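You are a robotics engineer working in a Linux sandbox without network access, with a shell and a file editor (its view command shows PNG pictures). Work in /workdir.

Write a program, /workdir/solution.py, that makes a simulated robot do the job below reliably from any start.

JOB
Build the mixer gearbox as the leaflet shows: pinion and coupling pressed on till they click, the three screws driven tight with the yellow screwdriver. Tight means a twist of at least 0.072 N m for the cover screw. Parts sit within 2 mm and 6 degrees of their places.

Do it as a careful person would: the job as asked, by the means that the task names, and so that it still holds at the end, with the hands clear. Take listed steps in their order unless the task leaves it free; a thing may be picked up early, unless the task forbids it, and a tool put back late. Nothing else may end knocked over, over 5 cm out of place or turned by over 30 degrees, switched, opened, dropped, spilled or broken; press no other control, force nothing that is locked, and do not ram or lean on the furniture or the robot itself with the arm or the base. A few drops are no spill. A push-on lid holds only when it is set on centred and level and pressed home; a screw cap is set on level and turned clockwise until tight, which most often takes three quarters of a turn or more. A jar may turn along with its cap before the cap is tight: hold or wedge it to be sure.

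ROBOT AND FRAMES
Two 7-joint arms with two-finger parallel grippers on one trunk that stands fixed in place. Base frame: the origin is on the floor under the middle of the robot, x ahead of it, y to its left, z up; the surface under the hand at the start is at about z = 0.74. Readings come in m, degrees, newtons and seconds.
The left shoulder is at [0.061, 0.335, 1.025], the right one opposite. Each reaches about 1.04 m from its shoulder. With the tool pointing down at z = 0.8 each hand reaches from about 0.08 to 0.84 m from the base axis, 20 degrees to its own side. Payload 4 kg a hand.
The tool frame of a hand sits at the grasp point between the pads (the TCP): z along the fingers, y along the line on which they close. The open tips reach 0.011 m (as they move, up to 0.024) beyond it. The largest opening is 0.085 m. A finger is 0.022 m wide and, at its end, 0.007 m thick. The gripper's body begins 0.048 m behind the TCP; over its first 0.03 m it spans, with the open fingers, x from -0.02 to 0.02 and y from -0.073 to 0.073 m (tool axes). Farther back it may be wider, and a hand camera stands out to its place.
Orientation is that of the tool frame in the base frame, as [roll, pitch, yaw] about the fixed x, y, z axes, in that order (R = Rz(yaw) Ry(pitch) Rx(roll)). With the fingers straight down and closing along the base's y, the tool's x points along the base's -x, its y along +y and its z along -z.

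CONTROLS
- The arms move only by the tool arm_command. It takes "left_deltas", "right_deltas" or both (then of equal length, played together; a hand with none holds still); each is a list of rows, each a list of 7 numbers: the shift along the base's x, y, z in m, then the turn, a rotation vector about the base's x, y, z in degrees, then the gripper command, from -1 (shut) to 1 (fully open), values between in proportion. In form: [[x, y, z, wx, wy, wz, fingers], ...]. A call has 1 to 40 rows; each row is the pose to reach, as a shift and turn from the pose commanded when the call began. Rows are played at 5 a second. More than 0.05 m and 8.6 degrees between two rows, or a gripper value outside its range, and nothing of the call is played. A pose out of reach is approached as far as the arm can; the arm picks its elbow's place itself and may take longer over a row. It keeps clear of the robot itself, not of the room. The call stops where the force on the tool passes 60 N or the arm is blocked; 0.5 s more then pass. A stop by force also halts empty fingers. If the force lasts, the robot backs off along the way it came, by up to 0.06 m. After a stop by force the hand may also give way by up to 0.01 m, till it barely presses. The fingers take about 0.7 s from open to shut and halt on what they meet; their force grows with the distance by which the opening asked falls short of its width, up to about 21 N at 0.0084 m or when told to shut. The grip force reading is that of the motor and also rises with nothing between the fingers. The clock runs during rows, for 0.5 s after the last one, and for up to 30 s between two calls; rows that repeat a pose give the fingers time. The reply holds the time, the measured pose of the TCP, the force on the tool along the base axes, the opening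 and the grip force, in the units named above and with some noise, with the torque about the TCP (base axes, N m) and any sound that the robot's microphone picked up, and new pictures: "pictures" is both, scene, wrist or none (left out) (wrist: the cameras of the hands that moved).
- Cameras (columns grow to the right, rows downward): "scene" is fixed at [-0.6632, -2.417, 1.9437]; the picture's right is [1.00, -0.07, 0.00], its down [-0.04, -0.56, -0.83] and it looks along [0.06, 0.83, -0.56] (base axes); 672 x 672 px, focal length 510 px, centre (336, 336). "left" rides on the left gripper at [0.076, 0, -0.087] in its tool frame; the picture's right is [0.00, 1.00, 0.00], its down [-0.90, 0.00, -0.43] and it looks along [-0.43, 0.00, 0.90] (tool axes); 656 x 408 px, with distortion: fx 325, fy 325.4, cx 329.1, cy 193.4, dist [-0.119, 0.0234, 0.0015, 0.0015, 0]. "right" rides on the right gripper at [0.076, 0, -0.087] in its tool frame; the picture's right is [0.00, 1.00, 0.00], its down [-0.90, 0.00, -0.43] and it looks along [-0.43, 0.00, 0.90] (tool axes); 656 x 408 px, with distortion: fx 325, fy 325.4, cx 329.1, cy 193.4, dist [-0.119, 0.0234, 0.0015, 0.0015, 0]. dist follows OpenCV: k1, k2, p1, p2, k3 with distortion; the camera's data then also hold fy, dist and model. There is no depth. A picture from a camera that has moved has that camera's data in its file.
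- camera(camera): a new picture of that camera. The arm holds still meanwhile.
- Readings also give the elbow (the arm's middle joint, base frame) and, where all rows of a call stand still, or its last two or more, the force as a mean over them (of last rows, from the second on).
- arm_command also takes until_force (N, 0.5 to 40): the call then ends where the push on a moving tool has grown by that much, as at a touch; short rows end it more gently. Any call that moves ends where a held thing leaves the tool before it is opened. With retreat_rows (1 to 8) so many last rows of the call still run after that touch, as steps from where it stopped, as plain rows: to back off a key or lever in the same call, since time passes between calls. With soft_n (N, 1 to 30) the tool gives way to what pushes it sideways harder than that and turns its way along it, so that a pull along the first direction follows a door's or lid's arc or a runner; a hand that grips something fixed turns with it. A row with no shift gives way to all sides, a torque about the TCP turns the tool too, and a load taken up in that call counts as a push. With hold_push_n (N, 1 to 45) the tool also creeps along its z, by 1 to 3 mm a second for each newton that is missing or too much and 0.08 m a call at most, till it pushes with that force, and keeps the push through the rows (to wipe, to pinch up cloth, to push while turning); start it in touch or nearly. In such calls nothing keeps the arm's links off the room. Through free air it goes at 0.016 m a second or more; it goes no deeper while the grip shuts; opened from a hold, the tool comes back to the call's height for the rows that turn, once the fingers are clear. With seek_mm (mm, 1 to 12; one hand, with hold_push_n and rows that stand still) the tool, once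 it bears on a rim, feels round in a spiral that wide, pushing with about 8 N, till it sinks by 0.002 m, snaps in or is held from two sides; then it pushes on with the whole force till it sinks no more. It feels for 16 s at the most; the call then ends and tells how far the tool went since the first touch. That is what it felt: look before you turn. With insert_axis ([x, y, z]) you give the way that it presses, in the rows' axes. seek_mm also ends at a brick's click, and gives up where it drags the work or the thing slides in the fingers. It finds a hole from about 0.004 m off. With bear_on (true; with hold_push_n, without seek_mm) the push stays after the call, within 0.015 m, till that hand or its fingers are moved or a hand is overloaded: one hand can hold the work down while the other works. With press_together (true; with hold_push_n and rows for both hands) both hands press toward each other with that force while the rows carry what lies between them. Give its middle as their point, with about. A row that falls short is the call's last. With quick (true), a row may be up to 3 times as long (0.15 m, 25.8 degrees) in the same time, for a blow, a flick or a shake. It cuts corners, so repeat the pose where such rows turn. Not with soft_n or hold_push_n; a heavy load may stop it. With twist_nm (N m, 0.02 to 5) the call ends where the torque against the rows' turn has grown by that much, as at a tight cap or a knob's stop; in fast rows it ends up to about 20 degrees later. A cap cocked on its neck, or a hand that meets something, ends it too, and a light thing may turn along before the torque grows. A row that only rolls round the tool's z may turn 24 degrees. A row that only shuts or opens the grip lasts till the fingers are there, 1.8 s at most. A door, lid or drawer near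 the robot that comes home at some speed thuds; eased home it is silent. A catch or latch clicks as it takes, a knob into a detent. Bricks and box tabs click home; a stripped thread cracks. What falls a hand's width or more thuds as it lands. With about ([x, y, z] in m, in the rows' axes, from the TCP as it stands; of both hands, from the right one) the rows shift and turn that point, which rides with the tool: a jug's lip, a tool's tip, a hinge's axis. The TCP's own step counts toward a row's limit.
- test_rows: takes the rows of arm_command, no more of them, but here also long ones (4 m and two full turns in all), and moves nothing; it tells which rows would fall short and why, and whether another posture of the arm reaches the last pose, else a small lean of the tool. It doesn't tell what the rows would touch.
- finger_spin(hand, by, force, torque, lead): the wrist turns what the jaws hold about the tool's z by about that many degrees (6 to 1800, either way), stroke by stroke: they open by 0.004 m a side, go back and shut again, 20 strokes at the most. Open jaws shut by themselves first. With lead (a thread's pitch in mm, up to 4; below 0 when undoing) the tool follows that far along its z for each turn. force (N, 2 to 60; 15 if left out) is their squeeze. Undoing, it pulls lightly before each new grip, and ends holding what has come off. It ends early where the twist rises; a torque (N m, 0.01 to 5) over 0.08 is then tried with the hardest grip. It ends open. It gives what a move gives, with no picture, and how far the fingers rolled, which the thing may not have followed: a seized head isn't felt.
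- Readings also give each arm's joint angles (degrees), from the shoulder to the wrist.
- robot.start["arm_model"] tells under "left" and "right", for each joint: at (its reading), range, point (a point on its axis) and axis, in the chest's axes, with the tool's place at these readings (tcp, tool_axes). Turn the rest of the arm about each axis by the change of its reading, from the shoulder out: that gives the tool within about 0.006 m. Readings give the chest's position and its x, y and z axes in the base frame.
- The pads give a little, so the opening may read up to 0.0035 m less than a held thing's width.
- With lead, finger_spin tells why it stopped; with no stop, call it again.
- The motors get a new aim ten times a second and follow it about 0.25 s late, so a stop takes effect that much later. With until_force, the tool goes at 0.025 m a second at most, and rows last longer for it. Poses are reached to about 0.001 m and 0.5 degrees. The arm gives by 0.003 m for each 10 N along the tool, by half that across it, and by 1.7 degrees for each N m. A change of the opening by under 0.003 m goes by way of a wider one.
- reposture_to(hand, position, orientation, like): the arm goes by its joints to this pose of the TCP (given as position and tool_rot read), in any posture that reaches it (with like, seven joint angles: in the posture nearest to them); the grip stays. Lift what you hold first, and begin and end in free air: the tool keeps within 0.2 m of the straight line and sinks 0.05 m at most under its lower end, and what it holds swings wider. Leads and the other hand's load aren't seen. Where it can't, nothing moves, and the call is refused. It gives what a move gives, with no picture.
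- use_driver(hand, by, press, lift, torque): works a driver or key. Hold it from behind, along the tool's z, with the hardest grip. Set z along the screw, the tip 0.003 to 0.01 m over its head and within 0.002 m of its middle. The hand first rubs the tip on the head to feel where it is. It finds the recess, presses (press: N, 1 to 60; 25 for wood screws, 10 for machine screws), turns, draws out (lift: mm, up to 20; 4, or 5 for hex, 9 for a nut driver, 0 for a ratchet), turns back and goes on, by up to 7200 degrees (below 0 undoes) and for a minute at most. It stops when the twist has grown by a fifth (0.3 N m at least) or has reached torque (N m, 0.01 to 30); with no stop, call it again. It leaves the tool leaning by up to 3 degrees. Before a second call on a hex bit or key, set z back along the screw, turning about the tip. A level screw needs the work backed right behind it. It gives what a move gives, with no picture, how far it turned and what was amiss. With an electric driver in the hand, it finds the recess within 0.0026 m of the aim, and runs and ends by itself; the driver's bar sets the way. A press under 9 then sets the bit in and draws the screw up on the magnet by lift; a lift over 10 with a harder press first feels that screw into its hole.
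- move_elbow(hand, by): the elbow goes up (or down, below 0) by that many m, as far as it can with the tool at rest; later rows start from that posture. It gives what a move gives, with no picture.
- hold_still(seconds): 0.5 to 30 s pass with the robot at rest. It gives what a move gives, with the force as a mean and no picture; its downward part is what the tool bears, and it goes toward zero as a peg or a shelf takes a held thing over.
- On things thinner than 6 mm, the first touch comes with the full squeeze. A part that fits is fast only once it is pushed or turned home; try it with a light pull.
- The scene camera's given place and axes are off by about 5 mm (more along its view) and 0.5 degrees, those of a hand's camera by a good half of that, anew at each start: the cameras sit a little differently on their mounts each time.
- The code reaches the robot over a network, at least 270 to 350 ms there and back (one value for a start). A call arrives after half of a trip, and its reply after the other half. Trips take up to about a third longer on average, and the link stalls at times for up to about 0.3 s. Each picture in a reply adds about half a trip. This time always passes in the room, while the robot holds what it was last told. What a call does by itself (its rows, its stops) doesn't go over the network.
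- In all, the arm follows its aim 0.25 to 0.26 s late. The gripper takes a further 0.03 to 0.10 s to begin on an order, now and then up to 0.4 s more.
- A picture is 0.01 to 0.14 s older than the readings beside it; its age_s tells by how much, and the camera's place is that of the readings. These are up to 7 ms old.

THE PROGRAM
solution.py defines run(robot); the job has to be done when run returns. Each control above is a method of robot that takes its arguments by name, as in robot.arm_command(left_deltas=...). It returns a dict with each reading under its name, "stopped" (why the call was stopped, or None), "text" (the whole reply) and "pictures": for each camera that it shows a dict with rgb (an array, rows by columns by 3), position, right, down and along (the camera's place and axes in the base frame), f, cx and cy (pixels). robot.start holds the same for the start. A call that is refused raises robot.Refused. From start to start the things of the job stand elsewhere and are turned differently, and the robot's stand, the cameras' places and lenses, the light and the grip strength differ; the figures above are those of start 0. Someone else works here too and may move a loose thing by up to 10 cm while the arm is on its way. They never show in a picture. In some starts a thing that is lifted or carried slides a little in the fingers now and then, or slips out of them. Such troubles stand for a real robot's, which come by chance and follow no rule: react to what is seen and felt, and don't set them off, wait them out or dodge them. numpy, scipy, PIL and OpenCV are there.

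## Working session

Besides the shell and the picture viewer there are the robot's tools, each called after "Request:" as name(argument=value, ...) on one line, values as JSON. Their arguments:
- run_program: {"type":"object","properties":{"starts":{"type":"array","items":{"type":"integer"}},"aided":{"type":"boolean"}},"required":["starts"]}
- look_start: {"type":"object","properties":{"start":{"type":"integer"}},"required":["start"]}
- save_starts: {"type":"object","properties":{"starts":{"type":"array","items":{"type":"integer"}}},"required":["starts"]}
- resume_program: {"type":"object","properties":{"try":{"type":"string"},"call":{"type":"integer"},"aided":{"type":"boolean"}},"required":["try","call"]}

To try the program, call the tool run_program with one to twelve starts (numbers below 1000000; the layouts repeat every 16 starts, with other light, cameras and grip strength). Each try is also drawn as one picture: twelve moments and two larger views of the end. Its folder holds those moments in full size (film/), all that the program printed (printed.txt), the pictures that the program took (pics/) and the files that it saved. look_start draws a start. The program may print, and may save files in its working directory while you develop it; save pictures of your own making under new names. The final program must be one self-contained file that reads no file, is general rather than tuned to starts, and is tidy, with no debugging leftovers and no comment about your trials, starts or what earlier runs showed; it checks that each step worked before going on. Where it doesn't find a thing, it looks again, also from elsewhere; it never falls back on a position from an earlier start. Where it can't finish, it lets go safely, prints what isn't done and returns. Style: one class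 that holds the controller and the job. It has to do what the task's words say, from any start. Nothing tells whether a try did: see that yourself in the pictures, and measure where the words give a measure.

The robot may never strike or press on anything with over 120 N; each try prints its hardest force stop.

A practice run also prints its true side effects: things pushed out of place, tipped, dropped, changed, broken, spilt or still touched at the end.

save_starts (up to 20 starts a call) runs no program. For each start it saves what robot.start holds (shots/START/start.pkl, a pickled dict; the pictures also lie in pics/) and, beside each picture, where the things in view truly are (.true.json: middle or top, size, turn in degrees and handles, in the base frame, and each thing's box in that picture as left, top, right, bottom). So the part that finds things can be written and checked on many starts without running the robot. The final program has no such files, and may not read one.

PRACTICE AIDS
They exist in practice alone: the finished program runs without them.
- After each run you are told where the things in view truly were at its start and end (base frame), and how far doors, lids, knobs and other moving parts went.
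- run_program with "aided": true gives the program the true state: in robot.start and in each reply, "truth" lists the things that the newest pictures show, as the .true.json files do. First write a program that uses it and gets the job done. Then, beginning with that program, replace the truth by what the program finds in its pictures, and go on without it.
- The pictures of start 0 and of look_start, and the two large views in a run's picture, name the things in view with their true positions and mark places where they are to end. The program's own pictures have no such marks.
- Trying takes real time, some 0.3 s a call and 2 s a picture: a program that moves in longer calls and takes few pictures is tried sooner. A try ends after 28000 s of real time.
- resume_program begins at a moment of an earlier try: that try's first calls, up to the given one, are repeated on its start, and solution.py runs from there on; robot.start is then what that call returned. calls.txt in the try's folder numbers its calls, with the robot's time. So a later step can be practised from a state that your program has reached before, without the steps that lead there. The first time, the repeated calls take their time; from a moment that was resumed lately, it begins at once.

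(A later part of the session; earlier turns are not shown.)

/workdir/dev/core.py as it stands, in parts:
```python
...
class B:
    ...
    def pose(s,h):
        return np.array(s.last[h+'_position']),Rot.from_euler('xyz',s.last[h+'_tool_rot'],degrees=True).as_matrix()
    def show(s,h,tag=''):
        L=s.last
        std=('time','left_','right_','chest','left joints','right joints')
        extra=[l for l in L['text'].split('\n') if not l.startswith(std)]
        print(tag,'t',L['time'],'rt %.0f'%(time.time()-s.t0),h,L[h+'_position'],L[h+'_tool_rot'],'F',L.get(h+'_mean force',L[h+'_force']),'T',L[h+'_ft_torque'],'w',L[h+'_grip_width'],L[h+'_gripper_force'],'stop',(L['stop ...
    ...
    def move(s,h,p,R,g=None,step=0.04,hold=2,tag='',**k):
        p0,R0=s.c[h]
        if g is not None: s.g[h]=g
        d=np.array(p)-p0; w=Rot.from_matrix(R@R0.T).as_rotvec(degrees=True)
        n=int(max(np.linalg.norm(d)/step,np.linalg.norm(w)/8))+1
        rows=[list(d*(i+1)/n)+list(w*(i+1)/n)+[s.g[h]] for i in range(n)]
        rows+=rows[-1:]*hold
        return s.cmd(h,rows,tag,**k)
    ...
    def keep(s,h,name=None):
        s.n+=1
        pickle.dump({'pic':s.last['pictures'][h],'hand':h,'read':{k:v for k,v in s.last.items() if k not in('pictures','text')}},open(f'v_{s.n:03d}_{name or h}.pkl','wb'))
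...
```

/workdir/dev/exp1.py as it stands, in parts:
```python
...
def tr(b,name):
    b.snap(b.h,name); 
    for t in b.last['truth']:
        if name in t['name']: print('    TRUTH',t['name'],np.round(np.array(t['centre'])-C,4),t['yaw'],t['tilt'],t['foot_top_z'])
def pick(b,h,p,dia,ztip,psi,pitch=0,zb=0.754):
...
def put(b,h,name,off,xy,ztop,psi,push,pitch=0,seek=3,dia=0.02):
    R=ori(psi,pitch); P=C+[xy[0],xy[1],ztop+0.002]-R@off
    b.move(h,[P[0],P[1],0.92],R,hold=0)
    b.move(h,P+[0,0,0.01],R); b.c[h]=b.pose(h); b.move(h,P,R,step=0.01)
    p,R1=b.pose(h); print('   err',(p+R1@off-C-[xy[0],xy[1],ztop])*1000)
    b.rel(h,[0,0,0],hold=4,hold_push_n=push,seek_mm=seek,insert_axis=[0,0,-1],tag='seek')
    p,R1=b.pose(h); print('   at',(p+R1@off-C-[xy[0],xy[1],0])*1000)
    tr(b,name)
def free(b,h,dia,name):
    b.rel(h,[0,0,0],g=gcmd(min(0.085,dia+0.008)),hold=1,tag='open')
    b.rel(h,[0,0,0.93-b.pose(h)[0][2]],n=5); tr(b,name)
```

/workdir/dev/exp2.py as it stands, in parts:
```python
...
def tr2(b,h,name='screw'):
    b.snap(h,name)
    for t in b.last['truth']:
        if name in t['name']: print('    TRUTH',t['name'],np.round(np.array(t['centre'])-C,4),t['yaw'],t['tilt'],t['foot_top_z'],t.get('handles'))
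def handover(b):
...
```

View /tmp/a.png

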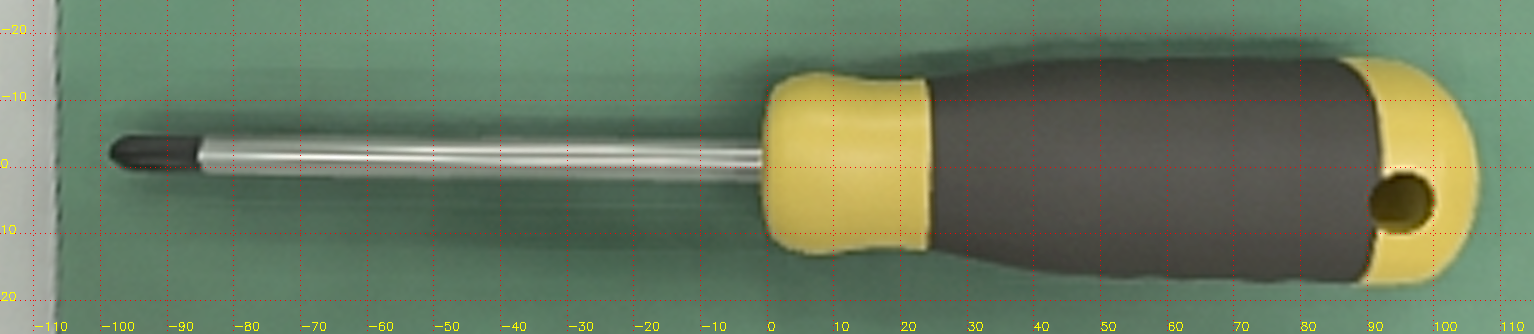

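Request:
resume_program(try="runs/009_start13", call=57, aided=true)

```text
start 13: the program ran to its end; ended at 182 s after 24 calls; force stops 0; side effects: gear driver is still touched; picture: runs/010_start13/film.png
truly, at the start (base frame, m): white gear middle [0.41, 0.094, 0.763], turned 37.0 degrees; blue gear middle [0.555, 0.097, 0.767], turned -95.0 degrees; black gear middle [0.49, 0.235, 0.78], turned 20.0 degrees; long bush middle [0.554, 0.226, 0.763], turned -113.0 degrees; short bush middle [0.643, 0.226, 0.759], turned 170.0 degrees; ball bearing middle [0.405, -0.08, 0.759], turned 117.0 degrees; gearbox cover middle [0.619, -0.345, 0.772], turned -84.0 degrees; brass pinion middle [0.716, -0.01, 0.763], turned -41.0 degrees; cover screw middle [0.696, -0.178, 0.763], turned -41.0 degrees; cover screw middle [0.686, -0.035, 0.763], turned 57.0 degrees; cover screw middle [0.502, -0.393, 0.763], turned 146.0 degrees; drive coupling middle [0.409, -0.203, 0.764], turned 40.0 degrees; gear case middle [0.59, -0.1, 0.802], turned -90.0 degrees; cross screwdriver middle [0.46, -0.365, 0.769], turned -90.0 degrees; green work board middle [0.565, -0.1, 0.752], turned -90.0 degrees; leaflet middle [0.858, -0.157, 0.873], turned -87.0 degrees
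truly, at the end (base frame, m): white gear middle [0.41, 0.094, 0.763], turned 37.0 degrees; blue gear middle [0.555, 0.097, 0.767], turned -95.0 degrees; black gear middle [0.49, 0.235, 0.78], turned 20.0 degrees; long bush middle [0.554, 0.226, 0.763], turned -113.0 degrees; short bush middle [0.643, 0.226, 0.759], turned 170.0 degrees; ball bearing middle [0.405, -0.08, 0.759], turned 117.0 degrees; gearbox cover middle [0.577, -0.095, 0.857], turned -84.0 degrees; brass pinion middle [0.716, -0.01, 0.763], turned -41.0 degrees; cover screw middle [0.547, -0.025, 0.848], turned -89.0 degrees; cover screw middle [0.53, -0.177, 0.757], turned -124.0 degrees; drive coupling middle [0.409, -0.203, 0.764], turned 40.0 degrees; cross screwdriver middle [0.594, -0.026, 0.967], turned -18.0 degrees; gear case middle [0.59, -0.1, 0.802], turned -90.0 degrees; green work board middle [0.565, -0.1, 0.752], turned -90.0 degrees; leaflet middle [0.858, -0.157, 0.873], turned -87.0 degrees
5, 105.6, -46.9, 57.9, 96.2] el [0.1401, 0.3391, 1.4354]
    TRUTH cross screwdriver [-0.189  0.017  0.979] -90.0 45 [0.896, 1.062] [[0.401, -0.042, 1.018]]
in t 162.4 rt 21 left [0.3999, -0.0383, 1.0206] [-179.9, -45.0, -90.2] F [0.04, -0.27, -0.05] T [-0.01, 0.01, 0.02] w 0.0604 0.1 stop  [] q [4.1, 18.6, -25.0, 109.7, -50.5, 42.8, 98.8] el [0.191, 0.3273, 1.4217]
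close t 164.3 rt 22 left [0.4005, -0.0381, 1.0208] [-179.7, -45.0, -90.2] F [0.86, 0.25, 0.09] T [-0.15, -0.08, -0.14] w 0.0332 21.6 stop  [] q [4.0, 18.6, -25.0, 109.7, -50.5, 42.7, 98.9] el [0.1935, 0.3252, 1.4242]
tip [ 0.00186594 -0.0002982   0.16320995]
    TRUTH cross screwdriver [-0.189  0.017  0.979] -90.0 45 [0.896, 1.062] [[0.401, -0.042, 1.018]]
open t 166.7 rt 24 right [0.4006, -0.0799, 1.0023] [179.7, 44.7, -90.5] F [-0.43, -0.15, -0.21] T [-0.01, 0.02, 0.02] w 0.0595 0.0 stop  [] q [14.8, 14.7, 11.6, 117.3, -57.2, 61.3, -58.8] el [0.1641, -0.3076, 1.428]
 t 168.6 rt 26 right [0.3995, -0.134, 1.0577] [179.8, 44.7, -90.1] F [0.5, 0.1, -0.1] T [0.0, -0.02, -0.01] w 0.0595 0.0 stop  [] q [9.3, 9.7, 15.3, 111.6, -49.6, 73.3, -62.8] el [0.1331, -0.3225, 1.4383]
 t 172.0 rt 28 right [0.4, -0.3969, 1.0492] [180.0, -0.2, -20.2] F [0.01, -0.56, -0.28] T [0.01, 0.02, -0.02] w 0.0595 0.0 stop  [] q [2.4, 5.6, 15.3, 100.2, -1.5, 74.2, -7.0] el [0.1023, -0.3355, 1.4435]
    TRUTH cross screwdriver [-0.19   0.017  0.978] -90.0 45 [0.896, 1.061] [[0.4, -0.043, 1.018]]
 t 175.8 rt 31 left [0.488, 0.0277, 1.0675] [-179.9, 0.0, -39.9] F [0.06, 0.2, -0.53] T [0.03, 0.0, 0.03] w 0.0332 21.7 stop  [] q [41.9, 29.9, 12.8, 62.8, -6.2, 87.9, 9.3] el [0.2235, 0.1933, 1.3883]
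 t 177.0 rt 32 left [0.4879, 0.0278, 1.0676] [180.0, -0.1, -39.9] F [-0.2, 0.0, -0.9] T [-0.02, -0.01, 0.0] w 0.0332 21.8 stop  ['left hand out of reach, approached as far as the arm can: row 1'] q [41.9, 29.8, 12.7, 62.9, -6.3, 87.8, 9.3] el [0.2192, 0.1928, 1.3892]
 t 179.0 rt 33 left [0.5861, -0.0242, 1.0427] [180.0, -0.1, -39.9] F [0.3, -0.29, -0.31] T [0.01, -0.04, 0.0] w 0.0332 21.7 stop  [] q [36.7, 50.6, 11.9, 28.5, -9.3, 101.3, 9.0] el [0.3247, 0.1378, 1.2914]
 t 180.8 rt 34 left [0.5923, -0.0245, 1.0279] [180.0, 0.0, -39.9] F [0.32, 0.41, -0.83] T [0.01, -0.01, 0.0] w 0.0332 21.9 stop  [] q [36.4, 51.3, 11.8, 29.6, -9.3, 99.5, 9.4] el [0.327, 0.141, 1.2876]
    TRUTH cover screw [-0.043  0.075  0.848] -89.0 90 [0.841, 0.854] None
    TRUTH cross screwdriver [0.004 0.074 0.967] -18.0 90 [0.865, 1.069] [[0.593, -0.025, 1.023]]
```

```bash
cd /workdir
cat > solution.py <<'EOF'
import sys; sys.path.insert(0,'/workdir/dev')
from exp2 import *
def run(robot):
    b=B(robot)
    b.move('left',[0.4,0.4,1.05],ori(45))
    h='right'; b.h=h
    a=np.radians(-84); u=np.array([np.cos(a),np.sin(a),0]); c=np.array([0.619,-0.345,0.764])
    g=c-0.005*u
    off=pick(b,h,g,0.04,0.771,-84,zb=0.764)
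    R=ori(-90); P=C+[0,0.005,0.863]-R@off
    b.move(h,[P[0],P[1],0.92],R); b.c[h]=b.pose(h); b.move(h,P,R,step=0.01)
    b.rel(h,[0,0,0],hold=14,hold_push_n=6,tag='push'); tr(b,'cover')
    free(b,h,0.04,'cover')
    for p,xy in [([0.686,-0.035],[0,0.075]),([0.696,-0.178],[0.034,-0.0695]),([0.502,-0.393],[-0.034,-0.0695])]:
        off=pick(b,h,p,0.009,0.7665,-90)
        put(b,h,'screw',off,xy,0.852,-90,6); free(b,h,0.009,'screw')
    ot=handover(b); h='left'
    cs=[];hs=[]
    for i in range(7):
        b.move(h,[0.45+0.0013*i,0.1+0.0017*i,1.0],ori(60+25*i),pictures='wrist'); b.keep(h,'spin')
        p,R=b.pose(h); t=[t for t in b.last['truth'] if 'driver' in t['name']][0]
        cs.append(R.T@(t['centre']-p)); hs.append(R.T@(t['handles'][0]-p))
    c=np.mean(cs,0); d=c-np.mean(hs,0); d/=np.linalg.norm(d); ot=c+0.102*d; print('TIP',ot,d)
    Ra=Rot.align_vectors([[0,0,1]],[d])[0].as_matrix()
    for xy,lean in [([0,0.075],0),([-0.034,-0.0695],7),([0.034,-0.0695],13)]:
        T=C+[xy[0],xy[1],0.865]; r=T-[0.061,0.335,0]; r[2]=0
        R=rot(np.cross(r,[0,0,1]),lean)@ori(140)@Ra; P=T-R@ot
        b.move(h,P+[-0.02,0.02,0.015],R); b.move(h,P+[0,0,0.008],R); b.c[h]=b.pose(h); b.move(h,P,R,step=0.005)
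        p,R1=b.pose(h); print('err',(p+R1@ot-T)*1000); tr2(b,h)
        for k in range(4):
            b.last=robot.use_driver(hand=h,by=3600,press=10,lift=4,torque=0.12); b.show(h,'DRIVE'); 
            print('\n'.join(l for l in b.last['text'].split('\n') if not l.startswith(('left_','right_','chest'))), [k for k in b.last if not k.startswith(('left_','right_'))])
            p,R1=b.pose(h); print('tip at',(p+R1@ot-C)*1000); tr2(b,h)
            if b.last['stopped']: break
        b.c[h]=b.pose(h); b.rel(h,[-0.003,0.003,0.012],n=3)
EOF
```

```text
(no output)
```

Request:
run_program(starts=[13], aided=true)

```text
start 13: the program ran to its end; ended at 658 s after 117 calls; force stops 0; side effects: gear driver is still touched; picture: runs/011_start13/film.png
truly, at the start (base frame, m): white gear middle [0.41, 0.094, 0.763], turned 37.0 degrees; blue gear middle [0.555, 0.097, 0.767], turned -95.0 degrees; black gear middle [0.49, 0.235, 0.78], turned 20.0 degrees; long bush middle [0.554, 0.226, 0.763], turned -113.0 degrees; short bush middle [0.643, 0.226, 0.759], turned 170.0 degrees; ball bearing middle [0.405, -0.08, 0.759], turned 117.0 degrees; gearbox cover middle [0.619, -0.345, 0.772], turned -84.0 degrees; brass pinion middle [0.716, -0.01, 0.763], turned -41.0 degrees; cover screw middle [0.696, -0.178, 0.763], turned -41.0 degrees; cover screw middle [0.686, -0.035, 0.763], turned 57.0 degrees; cover screw middle [0.502, -0.393, 0.763], turned 146.0 degrees; drive coupling middle [0.409, -0.203, 0.764], turned 40.0 degrees; gear case middle [0.59, -0.1, 0.802], turned -90.0 degrees; cross screwdriver middle [0.46, -0.365, 0.769], turned -90.0 degrees; green work board middle [0.565, -0.1, 0.752], turned -90.0 degrees; leaflet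 middle [0.858, -0.157, 0.873], turned -87.0 degrees
truly, at the end (base frame, m): white gear middle [0.41, 0.094, 0.763], turned 37.0 degrees; blue gear middle [0.555, 0.097, 0.767], turned -95.0 degrees; black gear middle [0.49, 0.235, 0.78], turned 20.0 degrees; ball bearing middle [0.405, -0.08, 0.759], turned 117.0 degrees; gearbox cover middle [0.591, -0.101, 0.855], turned -90.0 degrees; brass pinion middle [0.716, -0.01, 0.763], turned -41.0 degrees; cover screw middle [0.625, -0.17, 0.851], turned -42.0 degrees; cover screw middle [0.557, -0.17, 0.851], turned 146.0 degrees; drive coupling middle [0.409, -0.203, 0.764], turned 40.0 degrees; cross screwdriver middle [0.581, -0.13, 0.915], turned -53.0 degrees; gear case middle [0.591, -0.101, 0.802], turned -90.0 degrees; green work board middle [0.565, -0.1, 0.752], turned -90.0 degrees; leaflet middle [0.858, -0.157, 0.873], turned -87.0 degrees
, -0.123, 0.9582] [-154.0, -19.5, -137.0] F [-0.5, 0.1, 0.1] T [0.06, 0.03, -0.03] w 0.0315 21.7 stop the bit has left its recess ['turned: 43.0', 'stopped: the bit has left its recess'] q [31.0, 39.2, -1.1, 75.4, -32.0, 48.1, 118.7] el [0.2915, 0.1956, 1.3522]
time: 598.1
turned: 43.0
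stopped: the bit has left its recess ['stopped', 'text', 'time', 'chest position', 'chest axes', 'turned', 'truth', 'pictures']
tip at [ -24.16137732 -111.29276902  819.0746478 ]
    TRUTH cover screw [0.001 0.075 0.851] 63.0 0 [0.842, 0.86] None
    TRUTH cover screw [-0.033 -0.069  0.851] 146.0 0 [0.842, 0.86] None
    TRUTH cross screwdriver [-0.018 -0.04   0.902] -41.0 93 [0.801, 1.003] [[0.555, -0.125, 0.953]]
DRIVE t 629.3 rt 851 left [0.5739, -0.1164, 0.9633] [169.5, 13.9, 96.7] F [0.1, 1.4, -0.2] T [0.0, -0.04, 0.02] w 0.0343 21.1 stop the twist has grown ['turned: 7.0', 'stopped: the twist has grown'] q [63.6, 49.7, 55.0, 63.0, -47.8, 69.5, -112.4] el [0.2099, 0.0423, 1.2904]
time: 629.3
turned: 7.0
stopped: the twist has grown ['stopped', 'text', 'time', 'chest position', 'chest axes', 'turned', 'truth', 'pictures']
tip at [ 17.85256397 -49.59918469 805.07020758]
    TRUTH cover screw [ 0.034 -0.07   0.851] -42.0 0 [0.842, 0.86] None
    TRUTH cover screw [0.    0.074 0.851] 63.0 0 [0.842, 0.86] None
    TRUTH cover screw [-0.034 -0.07   0.851] 146.0 0 [0.842, 0.86] None
    TRUTH cross screwdriver [-0.007 -0.031  0.905] -57.0 104 [0.801, 1.008] [[0.575, -0.12, 0.959]]
DRIVE t 656.1 rt 900 left [0.5681, -0.1131, 0.9587] [-179.1, -20.9, -63.4] F [-0.7, 0.9, 0.4] T [0.09, 0.06, -0.03] w 0.0339 21.0 stop the bit has left its recess ['turned: 116.0', 'stopped: the bit has left its recess'] q [42.3, 40.4, 10.0, 68.0, -18.9, 54.2, 36.2] el [0.2649, 0.1505, 1.341]
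time: 656.1
turned: 116.0
stopped: the bit has left its recess ['stopped', 'text', 'time', 'chest position', 'chest axes', 'turned', 'truth', 'pictures']
tip at [  7.9375875  -66.30879535 805.17419714]
    TRUTH cover screw [ 0.035 -0.07   0.851] -42.0 0 [0.842, 0.86] None
    TRUTH cover screw [0.    0.074 0.851] 63.0 0 [0.842, 0.86] None
    TRUTH cover screw [-0.033 -0.07   0.851] 146.0 0 [0.842, 0.86] None
    TRUTH cross screwdriver [-0.006 -0.033  0.904] -52.0 64 [0.804, 1.003] [[0.568, -0.113, 0.954]]
 t 658.2 rt 905 left [0.5655, -0.1104, 0.9702] [-179.0, -20.8, -63.5] F [-0.6, 0.5, -1.4] T [0.2, 0.01, 0.04] w 0.0339 21.8 stop  [] q [42.4, 39.4, 10.2, 67.7, -18.4, 55.5, 35.8] el [0.2615, 0.1532, 1.3483]
```

```bash
cd /workdir; sed -n '/^TIP/,$p' runs/011_start13/printed.txt | grep -v 'cross screwdriver' | cut -c1-450
```

```text
TIP [ 0.00215906 -0.00026006  0.16518747] [ 0.02280579 -0.00198761  0.99973794]
 t 161.9 rt 155 left [0.5704, -0.0042, 1.0446] [-180.0, 1.2, -40.3] F [0.3, -0.33, -0.2] T [-0.02, -0.06, 0.0] w 0.0332 21.9 stop  [] q [34.3, 46.3, 3.7, 36.6, -2.5, 98.3, 8.3] el [0.3135, 0.162, 1.3158]
 t 163.4 rt 156 left [0.5898, -0.0253, 1.0379] [-180.0, 1.2, -40.2] F [0.17, -0.47, -0.08] T [-0.01, -0.01, -0.01] w 0.0332 21.8 stop  [] q [34.5, 53.4, 3.8, 23.4, -3.0, 104.5, 7.2] el [0.3415, 0.1441, 1.2735]
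 t 165.1 rt 158 left [0.5912, -0.026, 1.0303] [-179.9, 1.2, -40.2] F [-0.03, -0.07, -1.19] T [-0.02, 0.03, -0.01] w 0.0332 22.0 stop  [] q [34.6, 53.4, 3.8, 24.8, -2.9, 103.0, 7.3] el [0.3415, 0.1441, 1.2735]
err [0.56038227 0.2584719  0.104247  ]
    TRUTH cover screw [ 0.034 -0.069  0.851] -42.0 0 [0.842, 0.86] None
    TRUTH cover screw [0.    0.075 0.851] 62.0 0 [0.842, 0.86] None
    TRUTH cover screw [-0.034 -0.069  0.851] 146.0 0 [0.842, 0.86] None
DRIVE t 239.1 rt 256 left [0.5819, -0.0209, 1.0206] [179.3, -4.7, 174.6] F [-0.1, -0.4, -1.6] T [-0.05, -0.01, 0.02] w 0.0332 21.8 stop  ['turned: 221.0'] q [31.9, 55.4, -6.1, 23.0, 3.4, 106.2, 150.7] el [0.3594, 0.1528, 1.2648]
time: 239.1
turned: 221.0 ['stopped', 'text', 'time', 'chest position', 'chest axes', 'turned', 'truth', 'pictures']
tip at [-23.55119798  82.32645651 856.15402063]
    TRUTH cover screw [ 0.034 -0.069  0.851] -42.0 0 [0.842, 0.86] None
    TRUTH cover screw [0.    0.075 0.851] 62.0 0 [0.842, 0.86] None
    TRUTH cover screw [-0.034 -0.069  0.851] 146.0 0 [0.842, 0.86] None
DRIVE t 288.8 rt 314 left [0.5833, -0.017, 1.021] [179.4, -5.7, -173.7] F [0.0, 0.1, -0.8] T [-0.02, 0.02, 0.03] w 0.0332 22.0 stop  ['turned: 818.0'] q [28.1, 56.6, -21.9, 22.1, 15.0, 107.2, 136.4] el [0.3712, 0.1696, 1.2568]
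time: 288.8
turned: 818.0 ['stopped', 'text', 'time', 'chest position', 'chest axes', 'turned', 'truth', 'pictures']
tip at [-25.30336381  82.42485749 856.85002669]
    TRUTH cover screw [ 0.034 -0.069  0.851] -42.0 0 [0.842, 0.86] None
    TRUTH cover screw [0.    0.075 0.851] 62.0 0 [0.842, 0.86] None
    TRUTH cover screw [-0.034 -0.069  0.851] 146.0 0 [0.842, 0.86] None
DRIVE t 324.0 rt 354 left [0.5838, -0.0172, 1.0209] [178.9, -6.2, -165.4] F [0.6, 0.2, 0.2] T [-0.04, 0.0, 0.01] w 0.0332 21.8 stop it turns freely and follows no thread ['turned: 545.0', 'stopped: it turns freely and follows no thread'] q [27.7, 57.5, -24.8, 20.6, 17.0, 108.2, 127.9] el [0.3765, 0.1714, 1.2516]
time: 324.0
turned: 545.0
stopped: it turns freely and follows no thread ['stopped', 'text', 'time', 'chest position', 'chest axes', 'turned', 'truth', 'pictures']
tip at [-26.27234018  80.57984877 856.93719397]
    TRUTH cover screw [ 0.034 -0.069  0.851] -42.0 0 [0.842, 0.86] None
    TRUTH cover screw [0.    0.075 0.851] 62.0 0 [0.842, 0.86] None
    TRUTH cover screw [-0.034 -0.069  0.851] 146.0 0 [0.842, 0.86] None
DRIVE t 342.7 rt 369 left [0.5846, -0.0172, 1.0154] [-179.5, -6.9, 106.1] F [0.4, 0.0, -1.5] T [-0.02, 0.03, 0.01] w 0.0332 22.0 stop the bit has slid off the head ['turned: 0.0', 'stopped: the bit has slid off the head'] q [38.6, 56.8, 19.3, 21.2, -12.0, 108.4, -136.5] el [0.3412, 0.1162, 1.2525]
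time: 342.7
turned: 0.0
stopped: the bit has slid off the head ['stopped', 'text', 'time', 'chest position', 'chest axes', 'turned', 'truth', 'pictures']
tip at [-13.13228467 103.45325346 851.67680504]
    TRUTH cover screw [0.    0.075 0.851] 62.0 0 [0.842, 0.86] None
 t 344.8 rt 372 left [0.5819, -0.0149, 1.0279] [-179.5, -6.9, 106.1] F [-0.3, 0.4, -0.9] T [0.04, 0.02, -0.01] w 0.0332 21.5 stop  [] q [38.3, 56.6, 19.2, 19.1, -12.0, 110.6, -136.7] el [0.3389, 0.1134, 1.256]
 t 349.8 rt 375 left [0.5231, -0.1363, 1.0446] [179.1, -5.8, -39.7] F [0.03, -0.1, -0.48] T [-0.02, -0.01, 0.03] w 0.0332 22.1 stop  [] q [43.8, 48.7, -4.1, 32.5, 2.8, 93.1, -6.3] el [0.2914, 0.1173, 1.302]
 t 351.5 rt 376 left [0.5434, -0.1568, 1.0368] [179.1, -5.8, -39.7] F [0.33, -0.1, -0.42] T [-0.04, -0.02, -0.01] w 0.0332 21.8 stop  [] q [44.5, 57.5, -3.5, 15.4, 2.8, 101.4, -5.8] el [0.315, 0.0855, 1.2505]
 t 353.1 rt 378 left [0.5433, -0.156, 1.0287] [179.1, -5.8, -40.2] F [-0.12, -0.02, -0.75] T [-0.01, -0.02, -0.03] w 0.0332 21.5 stop  [] q [44.2, 56.1, -3.7, 19.8, 2.8, 98.3, -5.3] el [0.3126, 0.0888, 1.261]
err [ 0.18270607 -0.44333264 -0.40743137]
    TRUTH cover screw [ 0.034 -0.069  0.851] -42.0 0 [0.842, 0.86] None
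    TRUTH cover screw [0.    0.075 0.851] 62.0 0 [0.842, 0.86] None
    TRUTH cover screw [-0.034 -0.069  0.851] 146.0 0 [0.842, 0.86] None
DRIVE t 397.9 rt 445 left [0.5374, -0.1503, 0.9646] [176.1, -9.8, -15.7] F [0.0, -0.1, -0.5] T [0.0, -0.03, 0.0] w 0.0328 21.7 stop the bit has slid off the head ['turned: 0.0', 'stopped: the bit has slid off the head'] q [65.2, 53.5, 54.8, 51.7, -43.3, 80.0, -9.1] el [0.2074, 0.0248, 1.2695]
time: 397.9
turned: 0.0
stopped: the bit has slid off the head ['stopped', 'text', 'time', 'chest position', 'chest axes', 'turned', 'truth', 'pictures']
tip at [-26.5141662  -69.03356734 802.54996945]
    TRUTH cover screw [ 0.035 -0.069  0.851] -42.0 0 [0.842, 0.86] None
    TRUTH cover screw [0.    0.075 0.851] 63.0 0 [0.842, 0.86] None
    TRUTH cover screw [-0.033 -0.069  0.851] 146.0 0 [0.842, 0.86] None
DRIVE t 480.5 rt 578 left [0.5186, -0.1447, 0.9157] [-178.6, 0.2, 173.1] F [-0.5, 0.7, 0.1] T [0.07, 0.05, 0.0] w 0.0321 21.7 stop the bit has left its recess ['turned: 43.0', 'stopped: the bit has left its recess'] q [45.5, 54.7, 0.2, 43.2, -1.2, 81.1, 141.7] el [0.306, 0.0934, 1.2679]
time: 480.5
turned: 43.0
stopped: the bit has left its recess ['stopped', 'text', 'time', 'chest position', 'chest axes', 'turned', 'truth', 'pictures']
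tip at [-73.48725606 -48.77463057 750.56166278]
    TRUTH cover screw [0.    0.075 0.851] 63.0 0 [0.842, 0.86] None
DRIVE t 506.4 rt 621 left [0.5321, -0.1498, 0.9176] [173.0, -10.7, -2.3] F [1.1, -0.6, -0.6] T [0.02, 0.06, -0.02] w 0.0315 21.7 stop the bit has left its recess ['turned: 20.0', 'stopped: the bit has left its recess'] q [65.7, 51.3, 44.9, 62.0, -36.5, 66.2, -22.5] el [0.2009, 0.0288, 1.2849]
time: 506.4
turned: 20.0
stopped: the bit has left its recess ['stopped', 'text', 'time', 'chest position', 'chest axes', 'turned', 'truth', 'pictures']
tip at [-26.15519171 -70.96418944 756.86427309]
    TRUTH cover screw [ 0.035 -0.069  0.851] -42.0 0 [0.842, 0.86] None
    TRUTH cover screw [0.    0.075 0.851] 63.0 0 [0.842, 0.86] None
    TRUTH cover screw [-0.033 -0.069  0.851] 146.0 0 [0.842, 0.86] None
DRIVE t 544.2 rt 680 left [0.5362, -0.1551, 0.9179] [175.3, -9.4, -7.7] F [-0.33, 0.92, 4.28] T [0.03, 0.13, 0.01] w 0.0315 22.0 stop the bit has found no recess ['turned: 0.0', 'stopped: the bit has found no recess'] q [68.4, 58.1, 60.8, 56.0, -50.2, 77.0, -13.5] el [0.202, -0.0012, 1.2411]
time: 544.2
turned: 0.0
stopped: the bit has found no recess ['stopped', 'text', 'time', 'chest position', 'chest axes', 'turned', 'truth', 'pictures']
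tip at [-26.81826519 -72.14489597 755.81024961]
    TRUTH cover screw [ 0.035 -0.069  0.851] -42.0 0 [0.842, 0.86] None
    TRUTH cover screw [0.    0.075 0.851] 63.0 0 [0.842, 0.86] None
    TRUTH cover screw [-0.033 -0.069  0.851] 146.0 0 [0.842, 0.86] None
 t 546.3 rt 684 left [0.5322, -0.1535, 0.9258] [175.4, -9.4, -7.7] F [-0.2, 0.0, -0.6] T [0.02, 0.01, -0.01] w 0.0315 22.0 stop  [] q [62.8, 52.0, 40.9, 56.1, -32.3, 70.9, -21.2] el [0.2185, 0.0344, 1.2818]
 t 548.3 rt 686 left [0.5764, -0.1254, 1.0399] [179.4, -11.5, -39.9] F [0.36, 0.07, 0.2] T [-0.01, -0.04, -0.02] w 0.0315 21.6 stop  [] q [50.5, 49.6, 33.4, 35.3, -27.3, 88.1, 8.1] el [0.2715, 0.0883, 1.2961]
 t 549.9 rt 687 left [0.5976, -0.1463, 1.0334] [179.5, -11.5, -39.9] F [0.19, -0.02, -0.64] T [0.01, -0.01, 0.02] w 0.0315 21.2 stop  [] q [46.1, 57.3, 32.2, 18.4, -29.2, 95.3, 3.7] el [0.3116, 0.0801, 1.2489]
 t 551.6 rt 688 left [0.5979, -0.146, 1.0251] [179.4, -11.5, -39.9] F [0.22, -0.08, -0.87] T [-0.06, 0.02, -0.02] w 0.0315 21.7 stop  [] q [46.8, 56.8, 32.2, 21.4, -28.9, 93.2, 4.5] el [0.3062, 0.0749, 1.2539]
err [-0.15552858 -0.10877538 -1.33463011]
    TRUTH cover screw [ 0.035 -0.069  0.851] -42.0 0 [0.842, 0.86] None
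    TRUTH cover screw [0.    0.075 0.851] 63.0 0 [0.842, 0.86] None
    TRUTH cover screw [-0.033 -0.069  0.851] 146.0 0 [0.842, 0.86] None
DRIVE t 572.8 rt 722 left [0.5808, -0.1347, 1.0024] [-176.2, -22.5, -64.4] F [-0.4, 0.1, -1.4] T [0.0, 0.02, -0.01] w 0.0315 21.9 stop the bit has slid off the head ['turned: 0.0', 'stopped: the bit has slid off the head'] q [50.7, 41.3, 25.2, 60.9, -27.8, 60.7, 38.9] el [0.2417, 0.1161, 1.3374]
time: 572.8
turned: 0.0
stopped: the bit has slid off the head ['stopped', 'text', 'time', 'chest position', 'chest axes', 'turned', 'truth', 'pictures']
tip at [ 29.02000845 -88.53407562 850.96436044]
    TRUTH cover screw [ 0.035 -0.069  0.851] -42.0 0 [0.842, 0.86] None
    TRUTH cover screw [0.    0.075 0.851] 63.0 0 [0.842, 0.86] None
    TRUTH cover screw [-0.033 -0.069  0.851] 146.0 0 [0.842, 0.86] None
DRIVE t 598.1 rt 786 left [0.554, -0.123, 0.9582] [-154.0, -19.5, -137.0] F [-0.5, 0.1, 0.1] T [0.06, 0.03, -0.03] w 0.0315 21.7 stop the bit has left its recess ['turned: 43.0', 'stopped: the bit has left its recess'] q [31.0, 39.2, -1.1, 75.4, -32.0, 48.1, 118.7] el [0.2915, 0.1956, 1.3522]
time: 598.1
turned: 43.0
stopped: the bit has left its recess ['stopped', 'text', 'time', 'chest position', 'chest axes', 'turned', 'truth', 'pictures']
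tip at [ -24.16137732 -111.29276902  819.0746478 ]
    TRUTH cover screw [0.001 0.075 0.851] 63.0 0 [0.842, 0.86] None
    TRUTH cover screw [-0.033 -0.069  0.851] 146.0 0 [0.842, 0.86] None
DRIVE t 629.3 rt 851 left [0.5739, -0.1164, 0.9633] [169.5, 13.9, 96.7] F [0.1, 1.4, -0.2] T [0.0, -0.04, 0.02] w 0.0343 21.1 stop the twist has grown ['turned: 7.0', 'stopped: the twist has grown'] q [63.6, 49.7, 55.0, 63.0, -47.8, 69.5, -112.4] el [0.2099, 0.0423, 1.2904]
time: 629.3
turned: 7.0
stopped: the twist has grown ['stopped', 'text', 'time', 'chest position', 'chest axes', 'turned', 'truth', 'pictures']
tip at [ 17.85256397 -49.59918469 805.07020758]
    TRUTH cover screw [ 0.034 -0.07   0.851] -42.0 0 [0.842, 0.86] None
    TRUTH cover screw [0.    0.074 0.851] 63.0 0 [0.842, 0.86] None
    TRUTH cover screw [-0.034 -0.07   0.851] 146.0 0 [0.842, 0.86] None
DRIVE t 656.1 rt 900 left [0.5681, -0.1131, 0.9587] [-179.1, -20.9, -63.4] F [-0.7, 0.9, 0.4] T [0.09, 0.06, -0.03] w 0.0339 21.0 stop the bit has left its recess ['turned: 116.0', 'stopped: the bit has left its recess'] q [42.3, 40.4, 10.0, 68.0, -18.9, 54.2, 36.2] el [0.2649, 0.1505, 1.341]
time: 656.1
turned: 116.0
stopped: the bit has left its recess ['stopped', 'text', 'time', 'chest position', 'chest axes', 'turned', 'truth', 'pictures']
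tip at [  7.9375875  -66.30879535 805.17419714]
    TRUTH cover screw [ 0.035 -0.07   0.851] -42.0 0 [0.842, 0.86] None
    TRUTH cover screw [0.    0.074 0.851] 63.0 0 [0.842, 0.86] None
    TRUTH cover screw [-0.033 -0.07   0.851] 146.0 0 [0.842, 0.86] None
 t 658.2 rt 905 left [0.5655, -0.1104, 0.9702] [-179.0, -20.8, -63.5] F [-0.6, 0.5, -1.4] T [0.2, 0.01, 0.04] w 0.0339 21.8 stop  [] q [42.4, 39.4, 10.2, 67.7, -18.4, 55.5, 35.8] el [0.2615, 0.1532, 1.3483]
```

```bash
cd /workdir; ls; ls dev runs runs/011_start13 | head -150
```

```text
dev
pics
runs
shots
solution.py
start0
dev:
__pycache__
core.py
exp1.py
exp2.py
mont.py
vis.py
vm.py

runs:
002_start1
003_start8
004_start13
005_start13
006_start13
007_start13
008_start13
009_start13
010_start13
011_start13

runs/011_start13:
calls.txt
film
film.png
pics
printed.txt
solution.py
v_001_cover.pkl
v_002_cover.pkl
v_003_screw.pkl
v_004_screw.pkl
v_005_screw.pkl
v_006_screw.pkl
v_007_screw.pkl
v_008_screw.pkl
v_009_driver.pkl
v_010_driver.pkl
v_011_driver.pkl
v_012_driver.pkl
v_013_driver.pkl
v_014_spin.pkl
v_015_spin.pkl
v_016_spin.pkl
v_017_spin.pkl
v_018_spin.pkl
v_019_spin.pkl
v_020_spin.pkl
v_021_screw.pkl
v_022_screw.pkl
v_023_screw.pkl
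v_024_screw.pkl
v_025_screw.pkl
v_026_screw.pkl
v_027_screw.pkl
v_028_screw.pkl
v_029_screw.pkl
v_030_screw.pkl
v_031_screw.pkl
v_032_screw.pkl
v_033_screw.pkl
v_034_screw.pkl
v_035_screw.pkl
```

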